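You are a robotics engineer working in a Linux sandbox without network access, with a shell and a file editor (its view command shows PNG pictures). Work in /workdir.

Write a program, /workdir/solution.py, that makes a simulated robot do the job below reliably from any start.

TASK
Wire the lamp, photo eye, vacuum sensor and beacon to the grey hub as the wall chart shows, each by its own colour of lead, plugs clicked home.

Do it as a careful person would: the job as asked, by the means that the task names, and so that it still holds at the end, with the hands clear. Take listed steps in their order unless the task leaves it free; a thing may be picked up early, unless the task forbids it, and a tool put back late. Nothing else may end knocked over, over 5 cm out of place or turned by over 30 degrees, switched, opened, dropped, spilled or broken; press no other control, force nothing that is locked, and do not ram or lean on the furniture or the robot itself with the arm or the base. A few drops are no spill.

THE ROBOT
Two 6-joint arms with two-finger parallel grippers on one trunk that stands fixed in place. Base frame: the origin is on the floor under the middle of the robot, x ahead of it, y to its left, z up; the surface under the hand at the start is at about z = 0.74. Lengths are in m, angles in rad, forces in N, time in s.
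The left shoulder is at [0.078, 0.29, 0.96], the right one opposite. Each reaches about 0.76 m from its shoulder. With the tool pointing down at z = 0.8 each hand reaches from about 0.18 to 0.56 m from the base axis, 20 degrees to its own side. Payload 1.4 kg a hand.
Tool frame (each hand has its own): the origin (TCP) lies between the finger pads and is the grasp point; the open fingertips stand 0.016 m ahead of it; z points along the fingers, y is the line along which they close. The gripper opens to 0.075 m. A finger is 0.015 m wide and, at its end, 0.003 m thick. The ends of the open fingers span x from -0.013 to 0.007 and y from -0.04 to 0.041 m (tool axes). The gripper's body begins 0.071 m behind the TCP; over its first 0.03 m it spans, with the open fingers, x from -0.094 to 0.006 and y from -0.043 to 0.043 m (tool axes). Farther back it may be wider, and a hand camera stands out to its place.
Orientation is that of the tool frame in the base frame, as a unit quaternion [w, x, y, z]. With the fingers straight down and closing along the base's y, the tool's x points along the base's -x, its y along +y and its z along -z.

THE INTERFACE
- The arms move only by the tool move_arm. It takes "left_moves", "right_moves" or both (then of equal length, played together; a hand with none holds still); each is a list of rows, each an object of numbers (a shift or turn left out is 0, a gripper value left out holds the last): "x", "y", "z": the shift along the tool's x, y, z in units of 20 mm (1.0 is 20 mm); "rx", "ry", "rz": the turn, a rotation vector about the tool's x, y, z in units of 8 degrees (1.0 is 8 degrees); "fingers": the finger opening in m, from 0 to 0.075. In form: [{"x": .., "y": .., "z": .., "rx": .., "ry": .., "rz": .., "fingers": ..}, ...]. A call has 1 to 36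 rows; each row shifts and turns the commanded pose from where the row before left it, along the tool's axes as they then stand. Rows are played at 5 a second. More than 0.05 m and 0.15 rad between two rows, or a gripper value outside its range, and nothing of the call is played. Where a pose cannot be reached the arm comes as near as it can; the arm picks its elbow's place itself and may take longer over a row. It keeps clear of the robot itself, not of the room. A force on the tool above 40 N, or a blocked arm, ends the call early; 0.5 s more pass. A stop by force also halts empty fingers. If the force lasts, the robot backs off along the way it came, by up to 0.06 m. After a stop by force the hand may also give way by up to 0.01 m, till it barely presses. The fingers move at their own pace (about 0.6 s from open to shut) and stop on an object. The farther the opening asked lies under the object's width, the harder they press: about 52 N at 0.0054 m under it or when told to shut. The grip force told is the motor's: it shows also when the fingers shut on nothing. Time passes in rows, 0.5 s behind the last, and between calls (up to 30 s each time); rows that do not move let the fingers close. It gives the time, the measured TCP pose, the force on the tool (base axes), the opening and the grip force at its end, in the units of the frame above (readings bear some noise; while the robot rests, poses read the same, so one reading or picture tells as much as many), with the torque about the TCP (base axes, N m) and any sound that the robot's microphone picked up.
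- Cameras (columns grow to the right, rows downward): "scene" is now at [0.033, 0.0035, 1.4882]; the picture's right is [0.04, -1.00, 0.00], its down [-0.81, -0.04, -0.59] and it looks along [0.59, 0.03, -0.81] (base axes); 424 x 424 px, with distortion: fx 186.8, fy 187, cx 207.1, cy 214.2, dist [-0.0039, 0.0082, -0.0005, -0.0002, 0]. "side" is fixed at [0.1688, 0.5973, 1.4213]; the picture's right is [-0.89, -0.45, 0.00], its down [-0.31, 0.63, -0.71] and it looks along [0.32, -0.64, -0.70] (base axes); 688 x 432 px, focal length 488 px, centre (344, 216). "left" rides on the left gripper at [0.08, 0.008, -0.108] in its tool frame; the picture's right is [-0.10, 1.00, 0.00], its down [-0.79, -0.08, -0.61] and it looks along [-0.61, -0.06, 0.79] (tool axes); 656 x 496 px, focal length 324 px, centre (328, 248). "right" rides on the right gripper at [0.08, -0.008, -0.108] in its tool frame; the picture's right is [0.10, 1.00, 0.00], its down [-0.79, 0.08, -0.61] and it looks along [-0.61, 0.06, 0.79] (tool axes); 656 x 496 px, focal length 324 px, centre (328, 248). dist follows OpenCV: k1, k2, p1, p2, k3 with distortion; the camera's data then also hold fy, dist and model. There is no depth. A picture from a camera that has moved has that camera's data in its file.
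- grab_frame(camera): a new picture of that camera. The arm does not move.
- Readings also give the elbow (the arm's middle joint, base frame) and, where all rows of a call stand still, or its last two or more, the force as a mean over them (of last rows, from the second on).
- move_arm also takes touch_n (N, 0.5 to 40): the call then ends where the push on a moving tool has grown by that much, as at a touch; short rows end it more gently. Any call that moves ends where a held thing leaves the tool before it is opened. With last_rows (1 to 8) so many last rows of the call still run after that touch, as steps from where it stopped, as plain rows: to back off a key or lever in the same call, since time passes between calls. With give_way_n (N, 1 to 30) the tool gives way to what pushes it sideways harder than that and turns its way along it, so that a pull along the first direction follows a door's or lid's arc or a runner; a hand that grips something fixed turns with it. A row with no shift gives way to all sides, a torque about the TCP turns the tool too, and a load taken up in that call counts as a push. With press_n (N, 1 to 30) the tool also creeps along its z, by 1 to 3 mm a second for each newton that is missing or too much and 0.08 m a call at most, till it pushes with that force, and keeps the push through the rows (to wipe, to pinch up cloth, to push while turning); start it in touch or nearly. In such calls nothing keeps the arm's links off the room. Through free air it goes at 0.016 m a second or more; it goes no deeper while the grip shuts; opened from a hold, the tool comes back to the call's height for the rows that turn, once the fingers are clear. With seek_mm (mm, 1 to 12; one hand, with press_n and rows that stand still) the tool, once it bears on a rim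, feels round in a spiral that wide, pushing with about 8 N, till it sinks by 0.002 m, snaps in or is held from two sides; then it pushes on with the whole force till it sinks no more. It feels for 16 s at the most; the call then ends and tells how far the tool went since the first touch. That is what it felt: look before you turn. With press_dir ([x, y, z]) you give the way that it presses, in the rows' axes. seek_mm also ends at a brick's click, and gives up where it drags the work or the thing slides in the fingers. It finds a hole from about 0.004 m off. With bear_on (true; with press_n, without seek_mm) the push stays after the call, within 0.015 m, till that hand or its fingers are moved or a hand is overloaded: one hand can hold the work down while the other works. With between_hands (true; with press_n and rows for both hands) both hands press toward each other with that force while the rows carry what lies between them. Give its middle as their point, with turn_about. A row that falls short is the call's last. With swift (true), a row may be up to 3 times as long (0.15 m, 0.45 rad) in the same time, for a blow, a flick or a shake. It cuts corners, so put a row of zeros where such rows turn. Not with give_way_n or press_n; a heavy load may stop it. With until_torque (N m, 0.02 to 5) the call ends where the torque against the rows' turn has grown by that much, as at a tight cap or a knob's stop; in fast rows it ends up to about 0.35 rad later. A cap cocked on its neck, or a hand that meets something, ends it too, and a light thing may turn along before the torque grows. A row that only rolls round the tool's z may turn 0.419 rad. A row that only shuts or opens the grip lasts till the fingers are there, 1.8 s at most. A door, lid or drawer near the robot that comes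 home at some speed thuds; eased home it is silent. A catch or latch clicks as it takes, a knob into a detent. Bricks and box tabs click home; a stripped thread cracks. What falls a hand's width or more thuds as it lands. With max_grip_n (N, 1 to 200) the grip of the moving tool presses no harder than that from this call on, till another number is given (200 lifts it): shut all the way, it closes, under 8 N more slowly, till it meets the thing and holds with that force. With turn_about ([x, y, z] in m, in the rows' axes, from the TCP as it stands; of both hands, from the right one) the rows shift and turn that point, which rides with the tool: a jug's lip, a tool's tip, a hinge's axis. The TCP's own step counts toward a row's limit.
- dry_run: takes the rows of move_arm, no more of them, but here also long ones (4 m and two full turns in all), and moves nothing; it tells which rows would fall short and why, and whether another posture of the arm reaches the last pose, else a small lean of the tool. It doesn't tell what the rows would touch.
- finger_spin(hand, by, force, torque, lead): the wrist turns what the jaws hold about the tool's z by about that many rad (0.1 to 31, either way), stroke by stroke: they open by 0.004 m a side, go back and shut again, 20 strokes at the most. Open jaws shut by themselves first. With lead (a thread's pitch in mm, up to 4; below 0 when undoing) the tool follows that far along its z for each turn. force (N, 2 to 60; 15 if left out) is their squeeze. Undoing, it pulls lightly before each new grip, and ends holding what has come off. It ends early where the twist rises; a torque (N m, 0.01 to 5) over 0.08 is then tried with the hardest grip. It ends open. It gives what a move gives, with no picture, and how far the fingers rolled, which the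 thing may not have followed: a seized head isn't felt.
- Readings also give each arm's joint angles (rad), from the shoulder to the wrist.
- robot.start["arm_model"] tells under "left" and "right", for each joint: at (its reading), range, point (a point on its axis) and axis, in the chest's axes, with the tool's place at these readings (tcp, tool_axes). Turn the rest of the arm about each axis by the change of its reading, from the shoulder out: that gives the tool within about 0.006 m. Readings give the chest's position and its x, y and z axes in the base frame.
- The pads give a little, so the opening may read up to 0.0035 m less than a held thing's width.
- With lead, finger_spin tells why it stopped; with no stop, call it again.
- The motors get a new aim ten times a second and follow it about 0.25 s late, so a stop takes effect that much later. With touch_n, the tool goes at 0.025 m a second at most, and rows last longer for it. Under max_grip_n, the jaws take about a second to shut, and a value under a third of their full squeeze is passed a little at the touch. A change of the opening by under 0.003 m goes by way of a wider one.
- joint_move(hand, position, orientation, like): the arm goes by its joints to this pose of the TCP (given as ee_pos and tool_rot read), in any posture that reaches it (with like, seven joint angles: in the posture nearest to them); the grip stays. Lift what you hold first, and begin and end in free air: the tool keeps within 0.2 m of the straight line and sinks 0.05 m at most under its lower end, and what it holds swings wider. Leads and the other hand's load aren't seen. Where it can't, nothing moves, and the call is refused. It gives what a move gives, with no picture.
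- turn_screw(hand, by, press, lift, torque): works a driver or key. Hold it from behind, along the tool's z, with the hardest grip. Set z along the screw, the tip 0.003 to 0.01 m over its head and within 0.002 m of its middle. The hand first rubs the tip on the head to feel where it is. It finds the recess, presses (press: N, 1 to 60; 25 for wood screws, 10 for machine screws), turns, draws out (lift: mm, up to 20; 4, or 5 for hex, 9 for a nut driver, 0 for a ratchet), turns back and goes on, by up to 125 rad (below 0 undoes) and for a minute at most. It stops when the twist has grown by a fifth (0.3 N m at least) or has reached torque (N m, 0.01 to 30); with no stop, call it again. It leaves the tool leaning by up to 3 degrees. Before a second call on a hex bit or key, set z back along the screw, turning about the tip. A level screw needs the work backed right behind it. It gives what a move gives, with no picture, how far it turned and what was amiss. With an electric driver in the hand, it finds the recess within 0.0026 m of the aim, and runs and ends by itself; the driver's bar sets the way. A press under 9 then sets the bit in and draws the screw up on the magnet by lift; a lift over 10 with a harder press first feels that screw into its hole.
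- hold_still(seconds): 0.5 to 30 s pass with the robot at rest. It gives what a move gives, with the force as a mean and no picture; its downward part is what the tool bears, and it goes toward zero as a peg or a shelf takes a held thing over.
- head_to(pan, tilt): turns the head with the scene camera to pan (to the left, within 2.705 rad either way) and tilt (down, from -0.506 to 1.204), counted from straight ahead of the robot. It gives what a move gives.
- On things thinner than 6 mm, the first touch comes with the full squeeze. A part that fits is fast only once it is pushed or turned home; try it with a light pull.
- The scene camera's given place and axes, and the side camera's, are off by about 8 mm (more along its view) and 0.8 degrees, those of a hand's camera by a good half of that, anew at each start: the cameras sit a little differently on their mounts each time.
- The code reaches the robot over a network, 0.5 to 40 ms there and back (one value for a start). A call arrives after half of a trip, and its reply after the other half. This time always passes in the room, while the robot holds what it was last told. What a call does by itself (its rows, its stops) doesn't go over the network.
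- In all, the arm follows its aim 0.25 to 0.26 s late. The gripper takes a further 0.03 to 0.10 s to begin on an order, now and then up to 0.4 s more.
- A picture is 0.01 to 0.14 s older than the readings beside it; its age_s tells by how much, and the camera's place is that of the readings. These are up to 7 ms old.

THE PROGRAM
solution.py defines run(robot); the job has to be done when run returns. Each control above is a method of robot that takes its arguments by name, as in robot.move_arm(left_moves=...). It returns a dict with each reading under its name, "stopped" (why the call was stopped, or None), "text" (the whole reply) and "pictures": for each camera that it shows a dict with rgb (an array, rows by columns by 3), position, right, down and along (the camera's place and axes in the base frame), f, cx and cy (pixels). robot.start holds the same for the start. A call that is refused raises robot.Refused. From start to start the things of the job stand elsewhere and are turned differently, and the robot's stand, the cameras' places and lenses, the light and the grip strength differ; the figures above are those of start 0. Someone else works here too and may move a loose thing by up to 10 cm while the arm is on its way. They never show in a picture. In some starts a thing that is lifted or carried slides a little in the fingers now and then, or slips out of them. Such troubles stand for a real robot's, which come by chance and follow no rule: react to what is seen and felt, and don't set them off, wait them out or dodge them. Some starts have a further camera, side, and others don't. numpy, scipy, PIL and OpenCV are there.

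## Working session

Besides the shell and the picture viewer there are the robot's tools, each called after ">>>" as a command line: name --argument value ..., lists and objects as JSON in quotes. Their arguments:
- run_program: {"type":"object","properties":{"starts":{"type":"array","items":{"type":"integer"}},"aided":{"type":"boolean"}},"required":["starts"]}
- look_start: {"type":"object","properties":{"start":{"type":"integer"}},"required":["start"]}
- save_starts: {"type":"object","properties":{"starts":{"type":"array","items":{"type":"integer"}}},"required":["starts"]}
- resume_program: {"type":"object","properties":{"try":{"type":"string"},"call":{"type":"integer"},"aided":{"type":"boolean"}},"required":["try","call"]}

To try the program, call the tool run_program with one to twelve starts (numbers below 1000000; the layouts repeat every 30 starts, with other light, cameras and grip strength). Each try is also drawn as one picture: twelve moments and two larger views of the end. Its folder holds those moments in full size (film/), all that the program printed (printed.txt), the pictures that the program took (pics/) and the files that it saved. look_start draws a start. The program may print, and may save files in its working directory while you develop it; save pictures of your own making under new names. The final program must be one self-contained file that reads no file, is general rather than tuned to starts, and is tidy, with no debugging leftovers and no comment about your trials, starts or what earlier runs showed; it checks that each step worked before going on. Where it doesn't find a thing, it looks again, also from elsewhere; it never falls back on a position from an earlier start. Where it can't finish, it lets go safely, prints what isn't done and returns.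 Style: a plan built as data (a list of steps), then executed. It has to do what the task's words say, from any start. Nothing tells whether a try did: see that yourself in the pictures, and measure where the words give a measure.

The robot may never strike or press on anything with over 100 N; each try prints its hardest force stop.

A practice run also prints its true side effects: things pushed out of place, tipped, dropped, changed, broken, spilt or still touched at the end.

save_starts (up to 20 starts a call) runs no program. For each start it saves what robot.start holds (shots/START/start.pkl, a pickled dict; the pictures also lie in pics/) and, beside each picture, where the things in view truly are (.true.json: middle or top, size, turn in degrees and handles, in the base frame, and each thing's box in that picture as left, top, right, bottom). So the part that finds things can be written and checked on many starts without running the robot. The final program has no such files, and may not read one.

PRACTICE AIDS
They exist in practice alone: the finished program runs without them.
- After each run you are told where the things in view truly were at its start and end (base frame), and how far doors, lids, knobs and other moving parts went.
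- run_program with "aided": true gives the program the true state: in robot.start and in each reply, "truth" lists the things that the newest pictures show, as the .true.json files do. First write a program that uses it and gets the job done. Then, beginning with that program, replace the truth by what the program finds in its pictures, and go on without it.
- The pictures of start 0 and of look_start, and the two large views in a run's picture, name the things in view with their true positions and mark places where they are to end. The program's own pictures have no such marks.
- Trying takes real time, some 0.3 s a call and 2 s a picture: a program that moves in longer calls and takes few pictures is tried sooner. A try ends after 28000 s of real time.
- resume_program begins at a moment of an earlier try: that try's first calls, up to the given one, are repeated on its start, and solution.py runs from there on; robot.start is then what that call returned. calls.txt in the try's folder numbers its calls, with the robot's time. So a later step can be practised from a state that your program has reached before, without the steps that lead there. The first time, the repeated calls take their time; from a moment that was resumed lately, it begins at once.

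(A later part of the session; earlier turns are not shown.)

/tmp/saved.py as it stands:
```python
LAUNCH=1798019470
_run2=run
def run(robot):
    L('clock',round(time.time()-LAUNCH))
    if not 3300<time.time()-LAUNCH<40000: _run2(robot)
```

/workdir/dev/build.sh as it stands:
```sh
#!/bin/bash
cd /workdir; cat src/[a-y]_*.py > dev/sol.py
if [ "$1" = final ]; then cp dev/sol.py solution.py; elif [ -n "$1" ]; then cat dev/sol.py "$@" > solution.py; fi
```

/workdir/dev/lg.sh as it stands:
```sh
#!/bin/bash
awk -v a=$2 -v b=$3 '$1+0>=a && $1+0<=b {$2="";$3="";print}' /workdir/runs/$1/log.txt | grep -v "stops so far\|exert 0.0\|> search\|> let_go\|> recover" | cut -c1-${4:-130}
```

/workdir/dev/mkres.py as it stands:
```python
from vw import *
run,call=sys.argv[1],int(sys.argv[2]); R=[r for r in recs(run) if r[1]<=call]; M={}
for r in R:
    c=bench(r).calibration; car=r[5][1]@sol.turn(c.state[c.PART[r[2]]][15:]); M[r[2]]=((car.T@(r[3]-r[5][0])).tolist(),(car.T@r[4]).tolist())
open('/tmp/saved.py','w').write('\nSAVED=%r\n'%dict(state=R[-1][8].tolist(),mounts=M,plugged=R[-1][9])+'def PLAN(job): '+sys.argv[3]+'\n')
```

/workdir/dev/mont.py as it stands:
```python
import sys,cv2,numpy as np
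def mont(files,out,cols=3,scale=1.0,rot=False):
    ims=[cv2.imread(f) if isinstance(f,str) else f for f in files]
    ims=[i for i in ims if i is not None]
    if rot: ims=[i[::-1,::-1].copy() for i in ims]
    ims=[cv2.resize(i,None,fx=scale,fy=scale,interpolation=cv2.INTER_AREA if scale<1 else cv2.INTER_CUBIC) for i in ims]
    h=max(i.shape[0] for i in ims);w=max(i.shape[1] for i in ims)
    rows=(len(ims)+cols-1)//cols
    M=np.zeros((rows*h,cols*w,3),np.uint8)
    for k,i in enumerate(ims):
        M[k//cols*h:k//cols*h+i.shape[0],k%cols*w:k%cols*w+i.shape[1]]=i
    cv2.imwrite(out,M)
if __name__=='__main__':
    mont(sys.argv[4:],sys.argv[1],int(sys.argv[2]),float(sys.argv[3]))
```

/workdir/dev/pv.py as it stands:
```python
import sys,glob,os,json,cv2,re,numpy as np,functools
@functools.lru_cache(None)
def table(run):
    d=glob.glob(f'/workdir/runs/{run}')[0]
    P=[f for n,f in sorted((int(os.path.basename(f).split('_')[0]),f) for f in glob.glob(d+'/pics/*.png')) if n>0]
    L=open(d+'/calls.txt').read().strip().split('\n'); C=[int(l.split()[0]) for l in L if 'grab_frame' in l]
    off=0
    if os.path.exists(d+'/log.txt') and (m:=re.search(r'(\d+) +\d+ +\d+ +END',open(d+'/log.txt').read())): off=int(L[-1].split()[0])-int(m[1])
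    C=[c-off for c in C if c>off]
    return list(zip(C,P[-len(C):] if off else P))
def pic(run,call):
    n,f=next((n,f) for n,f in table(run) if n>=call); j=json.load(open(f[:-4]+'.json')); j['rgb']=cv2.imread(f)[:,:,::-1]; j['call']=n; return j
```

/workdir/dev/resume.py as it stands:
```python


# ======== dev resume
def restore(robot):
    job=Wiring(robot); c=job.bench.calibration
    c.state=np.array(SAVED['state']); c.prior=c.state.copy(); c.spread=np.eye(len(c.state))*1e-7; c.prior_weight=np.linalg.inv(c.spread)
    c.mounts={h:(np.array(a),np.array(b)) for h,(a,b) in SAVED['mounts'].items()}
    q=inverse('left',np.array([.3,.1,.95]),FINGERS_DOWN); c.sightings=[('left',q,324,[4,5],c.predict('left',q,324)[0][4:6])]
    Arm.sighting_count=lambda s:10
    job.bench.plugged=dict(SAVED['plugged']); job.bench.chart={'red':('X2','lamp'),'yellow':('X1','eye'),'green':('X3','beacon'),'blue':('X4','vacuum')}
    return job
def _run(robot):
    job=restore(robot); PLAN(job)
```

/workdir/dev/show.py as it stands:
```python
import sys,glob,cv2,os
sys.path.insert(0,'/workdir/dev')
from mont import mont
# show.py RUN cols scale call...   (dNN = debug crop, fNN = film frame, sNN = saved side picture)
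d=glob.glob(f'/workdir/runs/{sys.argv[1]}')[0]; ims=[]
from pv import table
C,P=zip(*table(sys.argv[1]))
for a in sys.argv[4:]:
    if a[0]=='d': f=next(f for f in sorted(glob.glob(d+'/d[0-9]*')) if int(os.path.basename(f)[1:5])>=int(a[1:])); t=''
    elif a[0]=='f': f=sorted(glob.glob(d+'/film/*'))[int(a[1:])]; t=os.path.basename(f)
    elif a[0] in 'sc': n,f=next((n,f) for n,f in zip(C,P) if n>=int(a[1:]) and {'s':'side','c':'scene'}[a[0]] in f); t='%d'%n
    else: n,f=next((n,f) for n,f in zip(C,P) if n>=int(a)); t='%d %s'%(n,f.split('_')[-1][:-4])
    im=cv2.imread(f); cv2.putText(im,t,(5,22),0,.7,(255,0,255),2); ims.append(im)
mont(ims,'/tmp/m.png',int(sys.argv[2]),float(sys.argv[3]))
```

View /tmp/m.png

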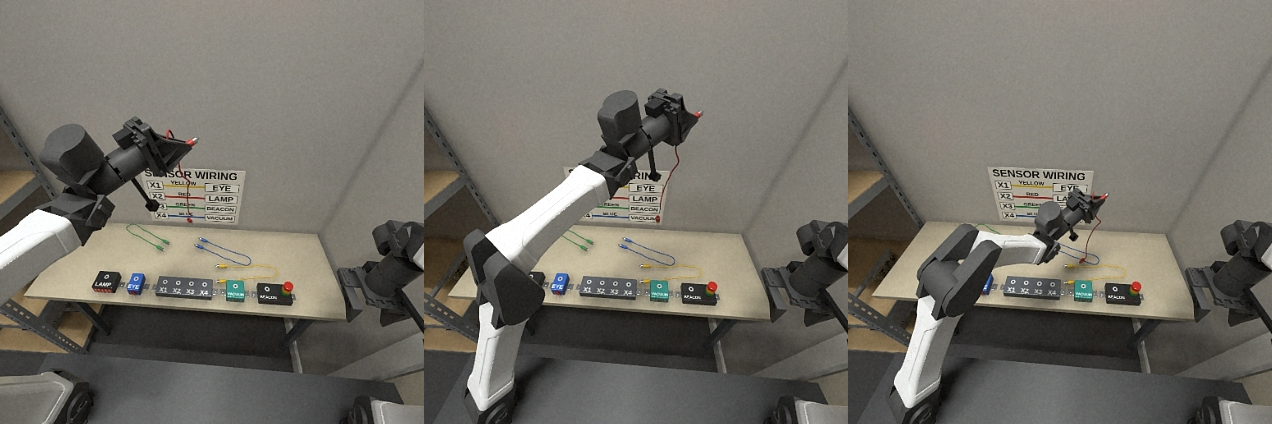

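>>> run_program --starts '[180,185,188,189,193,194,196,198,200,202,204,205]'

```text
start 180: the program ran to its end; ended at 866 s after 604 calls; force stops 0; side effects: none; picture: runs/042_start180/film.png
truly, at the start (base frame, m): yellow lead middle [0.437, -0.152, 0.742]; yellow plug middle [0.427, -0.017, 0.747], turned -3.0 degrees; yellow plug middle [0.386, -0.027, 0.747], turned -89.0 degrees; red lead middle [0.425, 0.261, 0.742]; red plug middle [0.44, 0.127, 0.747], turned 157.0 degrees; red plug middle [0.399, 0.129, 0.747], turned 15.0 degrees; green lead middle [0.567, 0.21, 0.742]; green plug middle [0.526, 0.081, 0.747], turned 146.0 degrees; green plug middle [0.488, 0.1, 0.747], turned -4.0 degrees; blue lead middle [0.552, -0.124, 0.742]; blue plug middle [0.518, 0.007, 0.747], turned 11.0 degrees; blue plug middle [0.479, -0.01, 0.747], turned -145.0 degrees
truly, at the end (base frame, m): yellow lead middle [0.354, 0.143, 0.796]; yellow plug middle [0.325, 0.095, 0.789], turned 102.0 degrees; yellow plug middle [0.325, 0.204, 0.798], turned 94.0 degrees; red lead middle [0.371, 0.164, 0.825]; red plug middle [0.325, 0.045, 0.789], turned 85.0 degrees; red plug middle [0.325, 0.319, 0.797], turned -102.0 degrees; green lead middle [0.348, -0.155, 0.815]; green plug middle [0.325, -0.288, 0.786], turned 144.0 degrees; green plug middle [0.325, -0.005, 0.788], turned -85.0 degrees; blue lead middle [0.359, -0.164, 0.785]; blue plug middle [0.325, -0.17, 0.792], turned 105.0 degrees; blue plug middle [0.324, -0.055, 0.789], turned -71.0 degrees

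start 185: the program ran to its end; ended at 865 s after 606 calls; force stops 0; side effects: none; picture: runs/042_start185/film.png
truly, at the start (base frame, m): yellow lead middle [0.367, -0.25, 0.742]; yellow plug middle [0.378, -0.116, 0.747], turned -12.0 degrees; yellow plug middle [0.336, -0.119, 0.747], turned -98.0 degrees; red lead middle [0.415, 0.19, 0.742]; red plug middle [0.383, 0.058, 0.747], turned 124.0 degrees; red plug middle [0.344, 0.075, 0.747], turned 7.0 degrees; green lead middle [0.505, 0.237, 0.742]; green plug middle [0.476, 0.105, 0.747], turned 151.0 degrees; green plug middle [0.437, 0.12, 0.747], turned 0.0 degrees; blue lead middle [0.457, -0.161, 0.742]; blue plug middle [0.428, -0.029, 0.747], turned 9.0 degrees; blue plug middle [0.389, -0.044, 0.747], turned -148.0 degrees
truly, at the end (base frame, m): yellow lead middle [0.344, 0.066, 0.805]; yellow plug middle [0.275, 0.155, 0.796], turned 105.0 degrees; yellow plug middle [0.275, 0.045, 0.788], turned 105.0 degrees; red lead middle [0.296, 0.139, 0.803]; red plug middle [0.274, -0.005, 0.789], turned 80.0 degrees; red plug middle [0.275, 0.27, 0.796], turned -107.0 degrees; green lead middle [0.288, -0.206, 0.845]; green plug middle [0.274, -0.338, 0.786], turned 97.0 degrees; green plug middle [0.275, -0.055, 0.788], turned -92.0 degrees; blue lead middle [0.339, -0.202, 0.796]; blue plug middle [0.275, -0.22, 0.792], turned 113.0 degrees; blue plug middle [0.275, -0.105, 0.789], turned -153.0 degrees

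start 188: the program ran to its end; ended at 799 s after 590 calls; force stops 0; side effects: none; picture: runs/042_start188/film.png
truly, at the start (base frame, m): yellow lead middle [0.414, -0.279, 0.742]; yellow plug middle [0.43, -0.145, 0.747], turned -14.0 degrees; yellow plug middle [0.388, -0.147, 0.747], turned -100.0 degrees; red lead middle [0.452, 0.164, 0.742]; red plug middle [0.43, 0.03, 0.747], turned 129.0 degrees; red plug middle [0.39, 0.044, 0.747], turned 11.0 degrees; green lead middle [0.515, 0.113, 0.742]; green plug middle [0.534, -0.02, 0.747], turned 172.0 degrees; green plug middle [0.493, -0.02, 0.747], turned 21.0 degrees; blue lead middle [0.513, -0.234, 0.742]; blue plug middle [0.54, -0.101, 0.747], turned -15.0 degrees; blue plug middle [0.498, -0.099, 0.747], turned -172.0 degrees
truly, at the end (base frame, m): yellow lead middle [0.392, 0.052, 0.827]; yellow plug middle [0.325, 0.154, 0.797], turned 93.0 degrees; yellow plug middle [0.325, 0.045, 0.788], turned 110.0 degrees; red lead middle [0.318, 0.129, 0.823]; red plug middle [0.325, -0.005, 0.788], turned -160.0 degrees; red plug middle [0.325, 0.27, 0.796], turned -102.0 degrees; green lead middle [0.339, -0.208, 0.834]; green plug middle [0.325, -0.055, 0.788], turned -107.0 degrees; green plug middle [0.324, -0.338, 0.786], turned -4.0 degrees; blue lead middle [0.383, -0.194, 0.81]; blue plug middle [0.325, -0.106, 0.79], turned -15.0 degrees; blue plug middle [0.325, -0.219, 0.793], turned 88.0 degrees

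start 189: the program ran to its end; ended at 813 s after 567 calls; force stops 0; side effects: none; picture: runs/042_start189/film.png
truly, at the start (base frame, m): yellow lead middle [0.387, -0.295, 0.742]; yellow plug middle [0.43, -0.169, 0.747], turned -23.0 degrees; yellow plug middle [0.389, -0.158, 0.747], turned -74.0 degrees; red lead middle [0.431, 0.236, 0.742]; red plug middle [0.422, 0.102, 0.747], turned 134.0 degrees; red plug middle [0.381, 0.111, 0.747], turned 17.0 degrees; green lead middle [0.51, 0.185, 0.742]; green plug middle [0.543, 0.054, 0.747], turned 178.0 degrees; green plug middle [0.501, 0.05, 0.747], turned 27.0 degrees; blue lead middle [0.587, -0.256, 0.742]; blue plug middle [0.552, -0.125, 0.747], turned 11.0 degrees; blue plug middle [0.513, -0.142, 0.747], turned -145.0 degrees
truly, at the end (base frame, m): yellow lead middle [0.399, 0.08, 0.796]; yellow plug middle [0.325, 0.155, 0.797], turned 111.0 degrees; yellow plug middle [0.325, 0.045, 0.788], turned 117.0 degrees; red lead middle [0.337, 0.136, 0.809]; red plug middle [0.324, -0.005, 0.788], turned 124.0 degrees; red plug middle [0.325, 0.27, 0.796], turned -106.0 degrees; green lead middle [0.339, -0.207, 0.841]; green plug middle [0.324, -0.338, 0.786], turned 118.0 degrees; green plug middle [0.325, -0.056, 0.789], turned -88.0 degrees; blue lead middle [0.388, -0.196, 0.804]; blue plug middle [0.324, -0.105, 0.789], turned 6.0 degrees; blue plug middle [0.324, -0.219, 0.793], turned 102.0 degrees

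start 193: the program ran to its end; ended at 825 s after 576 calls; force stops 0; side effects: none; picture: runs/042_start193/film.png
truly, at the start (base frame, m): yellow lead middle [0.442, -0.29, 0.742]; yellow plug middle [0.44, -0.155, 0.747], turned -7.0 degrees; yellow plug middle [0.399, -0.162, 0.747], turned -93.0 degrees; red lead middle [0.395, 0.098, 0.742]; red plug middle [0.418, -0.035, 0.747], turned 160.0 degrees; red plug middle [0.376, -0.036, 0.747], turned 18.0 degrees; green lead middle [0.471, 0.2, 0.742]; green plug middle [0.526, 0.077, 0.747], turned -173.0 degrees; green plug middle [0.485, 0.066, 0.747], turned 37.0 degrees; blue lead middle [0.541, -0.228, 0.742]; blue plug middle [0.526, -0.094, 0.747], turned 3.0 degrees; blue plug middle [0.485, -0.105, 0.747], turned -154.0 degrees
truly, at the end (base frame, m): yellow lead middle [0.392, 0.063, 0.804]; yellow plug middle [0.325, 0.155, 0.796], turned 53.0 degrees; yellow plug middle [0.325, 0.045, 0.788], turned 111.0 degrees; red lead middle [0.324, 0.128, 0.823]; red plug middle [0.325, -0.005, 0.788], turned 166.0 degrees; red plug middle [0.325, 0.27, 0.796], turned -121.0 degrees; green lead middle [0.316, -0.213, 0.848]; green plug middle [0.324, -0.338, 0.786], turned 114.0 degrees; green plug middle [0.325, -0.056, 0.788], turned -82.0 degrees; blue lead middle [0.393, -0.198, 0.803]; blue plug middle [0.325, -0.105, 0.788], turned 54.0 degrees; blue plug middle [0.325, -0.22, 0.793], turned 99.0 degrees

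start 194: the program ran to its end; ended at 671 s after 508 calls; force stops 0; side effects: none; picture: runs/042_start194/film.png
truly, at the start (base frame, m): yellow lead middle [0.453, -0.188, 0.742]; yellow plug middle [0.489, -0.058, 0.747], turned -23.0 degrees; yellow plug middle [0.448, -0.053, 0.747], turned -109.0 degrees; red lead middle [0.467, 0.212, 0.742]; red plug middle [0.47, 0.077, 0.747], turned 139.0 degrees; red plug middle [0.429, 0.082, 0.747], turned 22.0 degrees; green lead middle [0.536, 0.308, 0.742]; green plug middle [0.572, 0.178, 0.747], turned 179.0 degrees; green plug middle [0.53, 0.173, 0.747], turned 28.0 degrees; blue lead middle [0.566, -0.128, 0.742]; blue plug middle [0.577, 0.007, 0.747], turned -9.0 degrees; blue plug middle [0.535, 0.004, 0.747], turned -165.0 degrees
truly, at the end (base frame, m): yellow lead middle [0.35, 0.143, 0.812]; yellow plug middle [0.374, 0.255, 0.796], turned 153.0 degrees; yellow plug middle [0.375, 0.144, 0.79], turned -138.0 degrees; red lead middle [0.421, 0.243, 0.804]; red plug middle [0.375, 0.37, 0.796], turned -124.0 degrees; red plug middle [0.375, 0.095, 0.788], turned 172.0 degrees; green lead middle [0.378, -0.072, 0.844]; green plug middle [0.374, -0.238, 0.786], turned 77.0 degrees; green plug middle [0.375, 0.045, 0.788], turned 35.0 degrees; blue lead middle [0.325, -0.094, 0.791]; blue plug middle [0.375, -0.12, 0.792], turned -6.0 degrees; blue plug middle [0.375, -0.005, 0.788], turned 174.0 degrees

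start 196: the program ran to its end; ended at 839 s after 580 calls; force stops 0; side effects: none; picture: runs/042_start196/film.png
truly, at the start (base frame, m): yellow lead middle [0.383, -0.224, 0.742]; yellow plug middle [0.428, -0.103, 0.747], turned -34.0 degrees; yellow plug middle [0.389, -0.087, 0.747], turned -65.0 degrees; red lead middle [0.427, 0.121, 0.742]; red plug middle [0.434, -0.014, 0.747], turned 154.0 degrees; red plug middle [0.393, -0.01, 0.747], turned 12.0 degrees; green lead middle [0.578, 0.269, 0.742]; green plug middle [0.538, 0.138, 0.747], turned 145.0 degrees; green plug middle [0.503, 0.16, 0.747], turned -23.0 degrees; blue lead middle [0.574, -0.211, 0.742]; blue plug middle [0.535, -0.081, 0.747], turned 12.0 degrees; blue plug middle [0.497, -0.099, 0.747], turned -144.0 degrees
truly, at the end (base frame, m): yellow lead middle [0.394, 0.139, 0.789]; yellow plug middle [0.325, 0.205, 0.796], turned 52.0 degrees; yellow plug middle [0.325, 0.095, 0.788], turned 122.0 degrees; red lead middle [0.347, 0.173, 0.814]; red plug middle [0.324, 0.045, 0.789], turned -170.0 degrees; red plug middle [0.325, 0.32, 0.796], turned -104.0 degrees; green lead middle [0.336, -0.155, 0.847]; green plug middle [0.325, -0.288, 0.786], turned 165.0 degrees; green plug middle [0.325, -0.005, 0.788], turned -109.0 degrees; blue lead middle [0.396, -0.154, 0.797]; blue plug middle [0.326, -0.055, 0.789], turned 67.0 degrees

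start 198: the program ran to its end; ended at 768 s after 545 calls; force stops 0; side effects: none; picture: runs/042_start198/film.png
truly, at the start (base frame, m): yellow lead middle [0.439, -0.177, 0.742]; yellow plug middle [0.434, -0.042, 0.747], turned -6.0 degrees; yellow plug middle [0.393, -0.05, 0.747], turned -91.0 degrees; red lead middle [0.387, 0.237, 0.742]; red plug middle [0.416, 0.105, 0.747], turned 163.0 degrees; red plug middle [0.374, 0.103, 0.747], turned 21.0 degrees; green lead middle [0.554, 0.201, 0.742]; green plug middle [0.511, 0.074, 0.747], turned 145.0 degrees; green plug middle [0.474, 0.093, 0.747], turned -5.0 degrees; blue lead middle [0.519, -0.211, 0.742]; blue plug middle [0.555, -0.081, 0.747], turned -20.0 degrees; blue plug middle [0.513, -0.076, 0.747], turned -176.0 degrees
truly, at the end (base frame, m): yellow lead middle [0.397, 0.114, 0.822]; yellow plug middle [0.325, 0.204, 0.796], turned 61.0 degrees; yellow plug middle [0.325, 0.095, 0.788], turned 128.0 degrees; red lead middle [0.353, 0.19, 0.797]; red plug middle [0.324, 0.046, 0.789], turned 93.0 degrees; red plug middle [0.325, 0.32, 0.796], turned -111.0 degrees; green lead middle [0.332, -0.135, 0.81]; green plug middle [0.325, -0.005, 0.789], turned -90.0 degrees; green plug middle [0.324, -0.288, 0.786], turned 12.0 degrees; blue lead middle [0.395, -0.155, 0.795]; blue plug middle [0.326, -0.055, 0.789], turned 83.0 degrees; blue plug middle [0.325, -0.17, 0.793], turned 93.0 degrees

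start 200: the program ran to its end; ended at 1613 s after 1128 calls; force stops 0; side effects: none; picture: runs/042_start200/film.png
truly, at the start (base frame, m): yellow lead middle [0.409, -0.219, 0.742]; yellow plug middle [0.436, -0.086, 0.747], turned -19.0 degrees; yellow plug middle [0.394, -0.085, 0.747], turned -104.0 degrees; red lead middle [0.397, 0.129, 0.743]; red plug middle [0.433, 0.008, 0.747], turned -173.0 degrees; red plug middle [0.395, -0.008, 0.747], turned 31.0 degrees; green lead middle [0.444, 0.242, 0.742]; green plug middle [0.458, 0.108, 0.747], turned 170.0 degrees; green plug middle [0.416, 0.11, 0.747], turned 20.0 degrees; blue lead middle [0.584, -0.06, 0.742]; blue plug middle [0.542, 0.07, 0.747], turned 27.0 degrees; blue plug middle [0.506, 0.047, 0.747], turned -144.0 degrees
truly, at the end (base frame, m): yellow lead middle [0.353, 0.128, 0.807]; yellow plug middle [0.325, 0.205, 0.796], turned 93.0 degrees; yellow plug middle [0.325, 0.095, 0.788], turned -79.0 degrees; red lead middle [0.363, 0.175, 0.799]; red plug middle [0.325, 0.319, 0.797], turned -116.0 degrees; red plug middle [0.326, 0.044, 0.791], turned 132.0 degrees; green lead middle [0.321, -0.152, 0.819]; green plug middle [0.326, -0.005, 0.789], turned 7.0 degrees; green plug middle [0.325, -0.288, 0.786], turned 69.0 degrees; blue lead middle [0.39, -0.154, 0.799]; blue plug middle [0.325, -0.055, 0.789], turned 78.0 degrees; blue plug middle [0.325, -0.169, 0.793], turned 100.0 degrees

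start 202: the program ran to its end; ended at 1126 s after 808 calls; force stops 0; side effects: none; picture: runs/042_start202/film.png
truly, at the start (base frame, m): yellow lead middle [0.458, -0.222, 0.742]; yellow plug middle [0.49, -0.091, 0.747], turned -21.0 degrees; yellow plug middle [0.448, -0.087, 0.747], turned -107.0 degrees; red lead middle [0.444, 0.214, 0.743]; red plug middle [0.481, 0.086, 0.747], turned -169.0 degrees; red plug middle [0.441, 0.079, 0.747], turned 19.0 degrees; green lead middle [0.528, 0.254, 0.742]; green plug middle [0.572, 0.113, 0.747], turned 152.0 degrees; green plug middle [0.527, 0.136, 0.747], turned -156.0 degrees; blue lead middle [0.571, -0.182, 0.742]; blue plug middle [0.57, -0.047, 0.747], turned -3.0 degrees; blue plug middle [0.528, -0.054, 0.747], turned -159.0 degrees
truly, at the end (base frame, m): yellow lead middle [0.426, 0.192, 0.799]; yellow plug middle [0.375, 0.205, 0.796], turned -36.0 degrees; yellow plug middle [0.375, 0.095, 0.789], turned 153.0 degrees; red lead middle [0.338, 0.19, 0.8]; red plug middle [0.375, 0.32, 0.796], turned 25.0 degrees; red plug middle [0.375, 0.045, 0.788], turned -178.0 degrees; green lead middle [0.339, -0.127, 0.803]; green plug middle [0.375, -0.288, 0.786], turned -138.0 degrees; green plug middle [0.375, -0.005, 0.788], turned 142.0 degrees; blue lead middle [0.448, -0.131, 0.818]; blue plug middle [0.375, -0.17, 0.792], turned 79.0 degrees; blue plug middle [0.374, -0.055, 0.789], turned 133.0 degrees

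start 204: the program ran to its end; ended at 758 s after 548 calls; force stops 0; side effects: none; picture: runs/042_start204/film.png
truly, at the start (base frame, m): yellow lead middle [0.435, -0.109, 0.742]; yellow plug middle [0.48, 0.014, 0.747], turned -28.0 degrees; yellow plug middle [0.441, 0.028, 0.747], turned -71.0 degrees; red lead middle [0.437, 0.248, 0.742]; red plug middle [0.476, 0.122, 0.747], turned -176.0 degrees; red plug middle [0.436, 0.111, 0.747], turned 22.0 degrees; green lead middle [0.592, 0.324, 0.742]; green plug middle [0.612, 0.19, 0.747], turned 172.0 degrees; green plug middle [0.57, 0.191, 0.747], turned 22.0 degrees; blue lead middle [0.605, -0.063, 0.742]; blue plug middle [0.594, 0.071, 0.747], turned 1.0 degrees; blue plug middle [0.553, 0.062, 0.747], turned -156.0 degrees
truly, at the end (base frame, m): yellow lead middle [0.294, 0.251, 0.841]; yellow plug middle [0.375, 0.305, 0.796], turned -9.0 degrees; yellow plug middle [0.375, 0.195, 0.788], turned -59.0 degrees; red lead middle [0.416, 0.299, 0.797]; red plug middle [0.375, 0.42, 0.796], turned -134.0 degrees; red plug middle [0.375, 0.145, 0.788], turned -161.0 degrees; green lead middle [0.391, -0.053, 0.803]; green plug middle [0.375, -0.188, 0.786], turned 30.0 degrees; green plug middle [0.374, 0.095, 0.789], turned -145.0 degrees; blue lead middle [0.36, -0.074, 0.811]; blue plug middle [0.375, -0.07, 0.792], turned -23.0 degrees; blue plug middle [0.375, 0.045, 0.788], turned 161.0 degrees

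start 205: the program ran to its end; ended at 835 s after 595 calls; force stops 0; side effects: none; picture: runs/042_start205/film.png
truly, at the start (base frame, m): yellow lead middle [0.425, -0.118, 0.752]; yellow plug middle [0.455, 0.01, 0.747], turned 169.0 degrees; yellow plug middle [0.417, 0.016, 0.747], turned -178.0 degrees; red lead middle [0.472, 0.277, 0.742]; red plug middle [0.486, 0.142, 0.747], turned 157.0 degrees; red plug middle [0.444, 0.145, 0.747], turned 15.0 degrees; green lead middle [0.634, 0.282, 0.742]; green plug middle [0.597, 0.151, 0.747], turned 145.0 degrees; green plug middle [0.561, 0.173, 0.747], turned -22.0 degrees; blue lead middle [0.474, -0.079, 0.75]; blue plug middle [0.547, 0.038, 0.747], turned 147.0 degrees; blue plug middle [0.514, 0.037, 0.747], turned 171.0 degrees
truly, at the end (base frame, m): yellow lead middle [0.388, 0.202, 0.809]; yellow plug middle [0.374, 0.304, 0.797], turned -35.0 degrees; yellow plug middle [0.375, 0.195, 0.788], turned -32.0 degrees; red lead middle [0.413, 0.305, 0.797]; red plug middle [0.375, 0.42, 0.796], turned -117.0 degrees; red plug middle [0.375, 0.145, 0.788], turned -148.0 degrees; green lead middle [0.372, -0.058, 0.817]; green plug middle [0.375, -0.188, 0.786], turned 122.0 degrees; green plug middle [0.375, 0.095, 0.788], turned 173.0 degrees; blue lead middle [0.36, 0.057, 0.825]; blue plug middle [0.375, 0.045, 0.788], turned -20.0 degrees; blue plug middle [0.375, -0.069, 0.792], turned 151.0 degrees
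```

```bash
cd /workdir; python3 dev/sm.py '042*'
```

```text
042_start180 
  67 red: Pr111 H Sllam.*. Pl60/s-6.0 SlX2...* 
  177 yellow: Pl111 !185:[yellow plug is no longer where it was] Pl111 H SrX1.* tw P DRAGl90/s0.0 Pl90/s3.0 DOWN Pr111 H Sleye....* tw 
  365 blue: Pl111 H Srvac.* Pl-105 H SrX4.* 
  453 green: Pr111 H SlX3.* Pl-70/s-6.0 DOWN Pl-90 H Srbea.* T I 
  END 604 calls 866s real 803s missing [] 
042_start185 
  65 red: Pr111 H Sllam.* Pr111 H SlX2..* 
  179 yellow: Pl111 H SrX1.* Pl-90 H Sreye..* 
  309 blue: Pl111 H Srvac.* Pl111 H SrX4.* 
  418 green: Pr111 H SlX3...* P DRAGl110/s0.0 Pr-70/s-6.0 DOWN Pl-90 H Srbea.* T I 
  END 606 calls 865s real 807s missing [] 
042_start188 
  65 red: Pr111 H Sllam..* Pr111 H SlX2.* 
  165 yellow: Pl111 H SrX1.* Pl-105 H Sreye.* tw 
  294 blue: Pl111 H Srvac.* Pr-55/s-6.0 SrX4.* tw <411 right OOR> !411:[right arm cannot go on] 
  411 green: P DRAGr-70/s0.0 Pr111 H SlX3.* Pr-90/s3.0 DOWN Pl-90 !516:[green plug is no longer where it was] Pl-90 H Srbea.* T I 
  END 590 calls 799s real 720s missing [] 
042_start189 
  71 red: Pr111 H Sllam.* Pr111 !128:[fingers have come down on something] Pr111/s14.5 H SlX2..* 
  185 yellow: Pl111 H SrX1.* Pl-90 H Sreye.* tw 
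  289 blue: Pl125 H Srvac.* Pl111/s14.5 H SrX4.* 
  395 green: Pr111 H SlX3.* Pr-55/s3.0 DOWN Pr-70/s3.0 DOWN Pl-90 H Srbea..* T I 
  END 567 calls 813s real 719s missing [] 
042_start193 
  73 red: Pr111 H Sllam.* Pr-105 H SlX2.* 
  173 yellow: Pl111 H !208:[right fingers did not close on plug alone] H SrX1.* Pl-90 H Sreye.* tw 
  311 blue: Pl111 H Srvac.* Pl-105 H SrX4.* 
  411 green: Pr111 H SlX3...* Pl-70/s3.0 DOWN Pl-105 H Srbea..* T I 
  END 576 calls 825s real 738s missing [] 
042_start194 
  65 red: Pr111 H SlX2.* Pr111 H Sllam.* 
  161 yellow: Pr-90 H SlX1.* Pr-90 !225:[fingers did not close on yellow plug alone] Pr-105 H Sleye.* 
  277 blue: Pl111 H SrX4.* Pl-90 H Srvac.* 
  376 green: Pl-90 H SrX3.* Pl-70/s3.0 DOWN Pl-90 H Srbea.* T I 
  END 508 calls 671s real 628s missing [] 
042_start196 
  65 yellow: Pl-105 H SrX1.* tw Pr-70/s3.0 !113:[fingers have come down on something] Pl-70/s-6.0 DOWN Pr-105 H Sleye.* tw 
  189 red: Pr111 H Sllam.* Pl-70/s-6.0 DOWN Pr111 DOWN Pl-105/s14.5 H SrX2.* 
  332 blue: Pl111 H Srvac.* Pl-105 H SrX4.* 
  430 green: Pr125 H SlX3.* Pr90/s3.0 DOWN Pl-90 H Srbea.* T I 
  END 580 calls 839s real 713s missing [] 
042_start198 
  67 red: Pr111 H Sllam.* Pr111/s14.5 H SlX2.* 
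  169 yellow: Pl111 H SrX1..* Pl-90/s3.0 DOWN Pr-105 H Sleye.* tw 
  299 blue: Pl111 H Srvac.* Pl-90 H SrX4.* 
  402 green: Pr111 H SlX3.* Pl-70/s3.0 DOWN Pl-90 H Srbea.* T I 
  END 545 calls 768s real 679s missing [] 
042_start200 
  65 green: Pr111 H SlX3.* Pl-70/s3.0 DOWN Pl-90 H Srbea.* 
  178 yellow: Pl111 H !214:[right fingers did not close on plug alone] H !238:[right fingers did not close on plug alone] H SrX1.* tw <276 right OOR> !276:[right arm cannot go on] Pr111 DOWN Pr111 H Sleye.* 
  347 red: Pl-70/s-6.0 DOWN Pl-105 H SrX2.* P DRAG !423:[red lead offers no hold] P DRAG !433:[red lead offers no hold] P DRAG !441:[red lead offers no hold] P DRAG !449:[red lead offers no hold] HANG <456 heard: pop> <457 heard: pop, pop> !457:[right hand is held back] DOWN Pl111 H SrX2.* P DRAGr-90/s0.0 P DRAGr-90/s0.0 <560 heard: pop> P DRAGr-90/s0.0 Pl90/s-6.0 DOWN Pr90/s3.0 DOWN Pr-105 H Sllam.* I 
  670 blue: Pl111 H Srvac.* Pl111 H SrX4.* T I 
  788 yellow: Pr-90 !797:[fingers have come down on something] Pr-90 !813:[fingers have come down on something] Pl-70/s-6.0 DOWN Pr-90 H Sleye.* Pl-90 H SrX1.* tw 
  932 green: P !962:[green plug is no longer where it was] Pr90/s-6.0 !978:[green plug is no longer where it was] P DRAG !995:[green lead offers no hold] P DRAG !1017:[green lead offers no hold] HANG <1025 heard: pop> SrX3.* Pl111 H Srbea.* T I 
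  END 1128 calls 1613s real 1715s missing [] 
042_start202 
  65 red: Pr111 H SlX2.* Pr111/s14.5 !128:[fingers have come down on something] Pl-70/s-6.0 DOWN Pr90/s-6.0 DOWN Pr111 H Sllam.* 
  232 yellow: P DRAGr-90/s0.0 Pl111 H SrX1.* Pl90/s-6.0 DOWN P !338:[right camera cannot get a view] Pl90/s3.0 DOWN Pr111 DOWN Pr111 DOWN Pr111/s14.5 DOWN Pr111 DOWN Pr111 H !485:[left fingers did not close on plug alone] H !503:[left fingers did not close on plug alone] H !524:[left fingers did not close on plug alone] DOWN Pr-105/s14.5 H Sleye.* 
  578 blue: Pl111 H SrX4.* Pl-70/s-6.0 DOWN Pl-105 H Srvac.* 
  691 green: Pl-90 H SrX3.* Pl-55/s3.0 DOWN Pl-90 H Srbea.* T I 
  END 808 calls 1126s real 1010s missing [] 
042_start204 
  67 red: Pr111 H SlX2.* Pr111 H Sllam.* 
  170 yellow: Pr-90 H SlX1.* Pl-70/s-6.0 DOWN Pr-105 H Sleye.* 
  301 blue: Pl111 H SrX4.* Pl-70/s-6.0 DOWN Pl111 H Srvac.* 
  426 green: Pl-90 H SrX3.* Pl-70/s-6.0 DOWN Pl-90 H Srbea.* T I 
  END 548 calls 758s real 650s missing [] 
042_start205 
  63 red: Pr111 H !98:[left fingers did not close on plug alone] H SlX2.* Pr111 H Sllam.* 
  182 yellow: Pl90/s-6.0 DOWN Pl90/s3.0 DOWN Pr111 !232:[right hand is held back] Pr111 H SlX1.* Pl-90/s3.0 DOWN Pr111 H Sleye.* 
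  357 blue: Pl-70/s-6.0 DOWN Pl-105 H SrX4.* Pl-105 H Srvac.* 
  470 green: Pl-105 H SrX3.* Pl-70/s-6.0 DOWN Pl-90 H Srbea.* T I 
  END 595 calls 835s real 811s missing [] 
```

```bash
cd /workdir; for x in "193 196 210" "200 200 240" "202 470 525" "205 86 100"; do set -- $x; echo == $1; dev/lg.sh 042_start$1 $2 $3 | grep -v "^\["; done; echo; dev/lg.sh 042_start202 338 470 | grep "held\|grasp"
```

```text
== 193
196   fit share 0.57 moved [-1.1 -3.8 -0.1]
198   fit share 0.83 moved [-0.5 7.1 1.2]
204   grip right w 22.4 F [-0.3 0.7 0.6] at [ 0.443 -0.084 0.916] z [-0. 0.95 -0.3 ]
208   grip right w 21.2 F [ 0.1 0.6 -1.2] at [ 0.443 -0.089 0.916] z [ 0. 0.95 -0.31]
== 200
201   fit share 0.56 moved [-0.1 -0.2 2.1]
201   fit share 0.69 moved [-0.3 0.1 -0.5] SLID
201   held left a 110.4 s 16.4 off 3.0 w 13.2
205   fit share 1.00 moved [-4.9 6. 0.6]
209   grip right w 21.6 F [-0.8 -0.1 0.4] at [ 0.44 -0.084 0.915] z [ 0. 0.95 -0.32]
214   grip right w 21.3 F [0.9 0. 0.8] at [ 0.44 -0.088 0.916] z [-0. 0.95 -0.31]
217   > pass_over left [ 0.635 0.708 1.041 0.926 1.023 -0.802] -0.003 0.000 [-1. 0. 0.]
220   fit share 0.56 moved [ 0. -0.1 2.1]
220   fit share 0.62 moved [-0.2 0.6 -0.5] SLID
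220   held left a 110.4 s 16.3 off 3.0 w 13.2
224   fit share 0.60 moved [-4.6 -1.1 0.2]
226   fit share 0.97 moved [-3.9 6.2 1.9]
234   grip right w 22.3 F [ 0.9 -0.3 -0.2] at [ 0.44 -0.084 0.946] z [-0. 0.95 -0.32]
238   grip right w 21.4 F [ 0.5 0.3 -0.4] at [ 0.441 -0.087 0.947] z [-0.01 0.95 -0.33]
== 202
470   fit share 1.00 moved [-1.6 -5.2 -5.6]
477   grip left w 32.6 F [-1.3 0.7 -0. ] at [ 0.442 -0.077 0.915] z [-0.26 -0.9 -0.34]
485   grip left w 32.4 F [ 0.9 -0.4 -0.4] at [ 0.445 -0.073 0.917] z [-0.25 -0.91 -0.34]
488   > pass_over right [ 0.408 0.2 2.131 0.109 1.19 -0.766] -0.002 0.000 [-0.91 0.336 -0.243]
491   fit share 0.50 moved [-0.6 0.7 3.1]
491   fit share 0.56 moved [ 0.2 0.1 -0.8] SLID
491   held right a 112.4 s 18.6 off -1.0 w 13.0
495   fit share 1.00 moved [-1.5 -4.8 -4.8]
498   grip left w 32.4 F [0.7 0. 0.2] at [ 0.444 -0.075 0.894] z [-0.24 -0.9 -0.36]
503   grip left w 32.4 F [-1.9 -0. 0.5] at [ 0.445 -0.072 0.896] z [-0.25 -0.9 -0.36]
506   > pass_over right [ 0.408 0.148 2.061 0.231 1.19 -0.766] -0.002 0.000 [-0.91 0.336 -0.243]
509   fit share 0.50 moved [-0.5 0.7 3. ]
509   fit share 0.56 moved [ 0.2 0.1 -0.7] SLID
509   held right a 112.4 s 18.6 off -1.0 w 13.0
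513   fit share 1.00 moved [-2.1 -4.4 -5.4]
519   grip left w 32.4 F [0.3 0.3 1. ] at [ 0.442 -0.076 0.912] z [-0.25 -0.9 -0.35]
524   grip left w 32.4 F [ 0.7 0.1 -0.2] at [ 0.442 -0.072 0.913] z [-0.26 -0.9 -0.34]
== 205
87   fit share 1.00 moved [-0.6 -0.9 -2.5]
92   grip left w 32.0 F [ 1.1 0.6 -0.2] at [0.472 0.091 0.914] z [-0.01 -0.94 -0.33]
98   grip left w 31.8 F [-0.4 -0. 0.4] at [0.474 0.094 0.915] z [-0.01 -0.94 -0.33]

343   grasp left cost 5.8 s 3.0 open 27 a 90 roll 0 [0.425 0.123 0.739]
354   held left a 93.1 s 1.2 off 0.0 w 13.2
364   grasp right cost 0.9 s 17.5 open 27 a 111 roll 0 [ 0.441 -0.008 0.747]
378   held right a 83.9 s 17.8 off 6.3 w 12.2
387   grasp right cost 0.7 s 17.5 open 27 a 111 roll 0 [ 0.449 -0.091 0.746]
400   held right a 108.8 s 17.8 off -2.3 w 13.2
409   grasp right cost 3.3 s 14.5 open 27 a 111 roll 0 [ 0.451 -0.092 0.746]
423   held right a 108.9 s 14.9 off -0.8 w 13.2
432   grasp right cost 5.7 s 17.5 open 27 a 111 roll 0 [ 0.452 -0.095 0.746]
443   held right a 109.1 s 16.3 off -2.5 w 13.2
452   grasp right cost 0.8 s 17.5 open 27 a 111 roll 0 [ 0.446 -0.129 0.742]
464   held right a 112.4 s 18.6 off -1.0 w 13.0
466   held right a 112.4 s 18.6 off -1.0 w 13.0
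```

```bash
cd /workdir/dev; python3 show.py 042_start200 3 0.6 349 380 412 416 421 431
```

```text
(no output)
```

View /tmp/m.png

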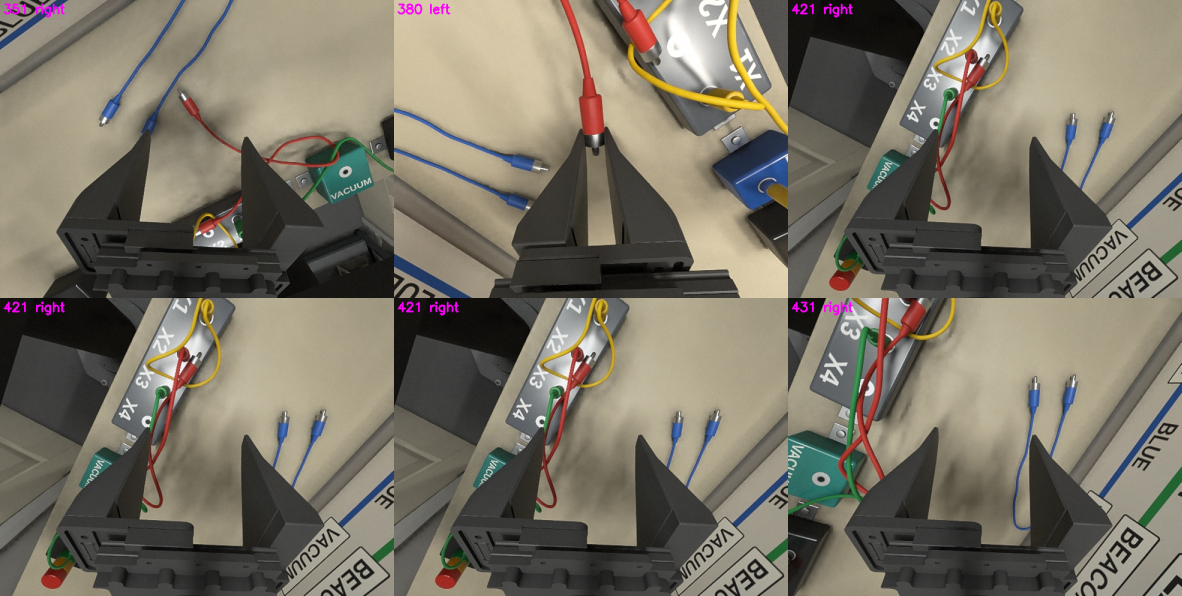

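```bash
cd /workdir/dev; python3 mkres.py 042_start205 92 "[job.arms[0].robot.grab_frame(camera=c) for c in ('left','right','scene')]; [L(a.hand,a.pose) for a in job.arms]; side()"; cd ..; dev/build.sh dev/hook.py dev/resume.py /tmp/saved.py; dev/lg.sh 042_start205 70 112 | cut -c1-110
```

```text
71   fit share 0.77 moved [ 2.3 -0.1 -0.5]
79   grip right w 13.1 F [2.3 2.3 3.4] at [0.423 0.136 0.759] z [ 0.14 0.36 -0.92]
81   fit share 0.56 moved [-0.1 1.8 2.7]
81   fit share 0.69 moved [-0. -0.2 -0.3] SLID
81   held right a 112.3 s 17.8 off 1.5 w 13.1
81   > pass_over right [ 0.586 0.822 0.982 0.871 0.975 -0.839] -0.002 0.000 [-0.966 0.089 -0.243]
83   fit share 0.50 moved [0. 0.4 3.9]
83   fit share 0.69 moved [-0.1 -0.8 -1.5] SLID
83   held right a 112.3 s 17.8 off 1.5 w 13.1
87   fit share 1.00 moved [-0.6 -0.9 -2.5]
92   grip left w 32.0 F [ 1.1 0.6 -0.2] at [0.472 0.091 0.914] z [-0.01 -0.94 -0.33]
98   grip left w 31.8 F [-0.4 -0. 0.4] at [0.474 0.094 0.915] z [-0.01 -0.94 -0.33]
101   > pass_over right [ 0.586 0.823 0.98 0.872 0.975 -0.839] -0.002 0.000 [-1. 0. 0.]
104   fit share 0.50 moved [-0.1 0.3 3.9]
104   fit share 0.62 moved [-0.2 -0.6 -1.7] SLID
104   held right a 112.3 s 17.8 off 1.5 w 13.1
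108   fit share 1.00 moved [-0.3 -1.2 -2.6]
112   grip left w 12.9 F [ 2. 0.9 -0.2] at [0.475 0.089 0.914] z [-0.01 -0.95 -0.33]
```

>>> resume_program --try "042_start205" --call 92

```text
start 205: the program ran to its end; ended at 144 s after 3 calls; force stops 0; side effects: red lead b is still touched; red lead is still touched; picture: runs/043_start205/film.png
truly, at the start (base frame, m): yellow lead middle [0.425, -0.118, 0.752]; yellow plug middle [0.455, 0.01, 0.747], turned 169.0 degrees; yellow plug middle [0.417, 0.016, 0.747], turned -178.0 degrees; red lead middle [0.472, 0.277, 0.742]; red plug middle [0.486, 0.142, 0.747], turned 157.0 degrees; red plug middle [0.444, 0.145, 0.747], turned 15.0 degrees; green lead middle [0.634, 0.282, 0.742]; green plug middle [0.597, 0.151, 0.747], turned 145.0 degrees; green plug middle [0.561, 0.173, 0.747], turned -22.0 degrees; blue lead middle [0.474, -0.079, 0.75]; blue plug middle [0.547, 0.038, 0.747], turned 147.0 degrees; blue plug middle [0.514, 0.037, 0.747], turned 171.0 degrees
truly, at the end (base frame, m): yellow lead middle [0.425, -0.118, 0.752]; yellow plug middle [0.455, 0.01, 0.747], turned 169.0 degrees; yellow plug middle [0.417, 0.016, 0.747], turned -178.0 degrees; red lead middle [0.505, 0.172, 0.809]; red plug middle [0.466, 0.051, 0.747], turned -39.0 degrees; red plug middle [0.488, 0.069, 0.91], turned -49.0 degrees; green lead middle [0.634, 0.282, 0.742]; green plug middle [0.597, 0.151, 0.747], turned 145.0 degrees; green plug middle [0.561, 0.173, 0.747], turned -22.0 degrees; blue lead middle [0.474, -0.079, 0.75]; blue plug middle [0.547, 0.038, 0.747], turned 147.0 degrees; blue plug middle [0.514, 0.037, 0.747], turned 171.0 degrees
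```

```bash
cd /workdir/dev; ls ../runs/043*/pics; head -8 ../runs/043*/log.txt; python3 - <<'E'
import glob,cv2
from mont import mont
from pv import table
T=dict(table('042_start205'))
F=sorted(glob.glob('../runs/043_start205/pics/*.png'))
mont([cv2.imread(f) for f in [T[87]]+[f for f in F if 'left' in f][-1:]+[f for f in F if 'right' in f][-1:]],'/tmp/m.png',3,.8)
E
```

```text
113_left.json
113_left.png
114_right.json
114_right.png
115_scene.json
115_scene.png
   3     0    74  left (array([0.4722, 0.0909, 0.9141]), array([[-0.2587, -0.9659, -0.0146],
       [-0.314 ,  0.0984, -0.9443],
       [ 0.9135, -0.2397, -0.3287]]))
   3     0    74  right (array([0.4729, 0.0554, 0.9137]), array([[-0.0159, -0.9998, -0.0102],
       [-0.7541,  0.0053,  0.6567],
       [-0.6566,  0.0182, -0.7541]]))
   3     0    74  END [('red', 'X2'), ('red', 'lamp'), ('yellow', 'X1'), ('yellow', 'eye'), ('green', 'X3'), ('green', 'beacon'), ('blue', 'X4'), ('blue', 'vacuum')] {}
   3     0    74  cal [-1.9 -0.3  0.7  4.4 -1.5 -1.5] [0.06 0.03 0.62 1.18 0.62] [-0.1 -0.4  0.2] [ 0.1  -0.21  0.01] hub [0.3557 0.1258 0.7726] [1]
```

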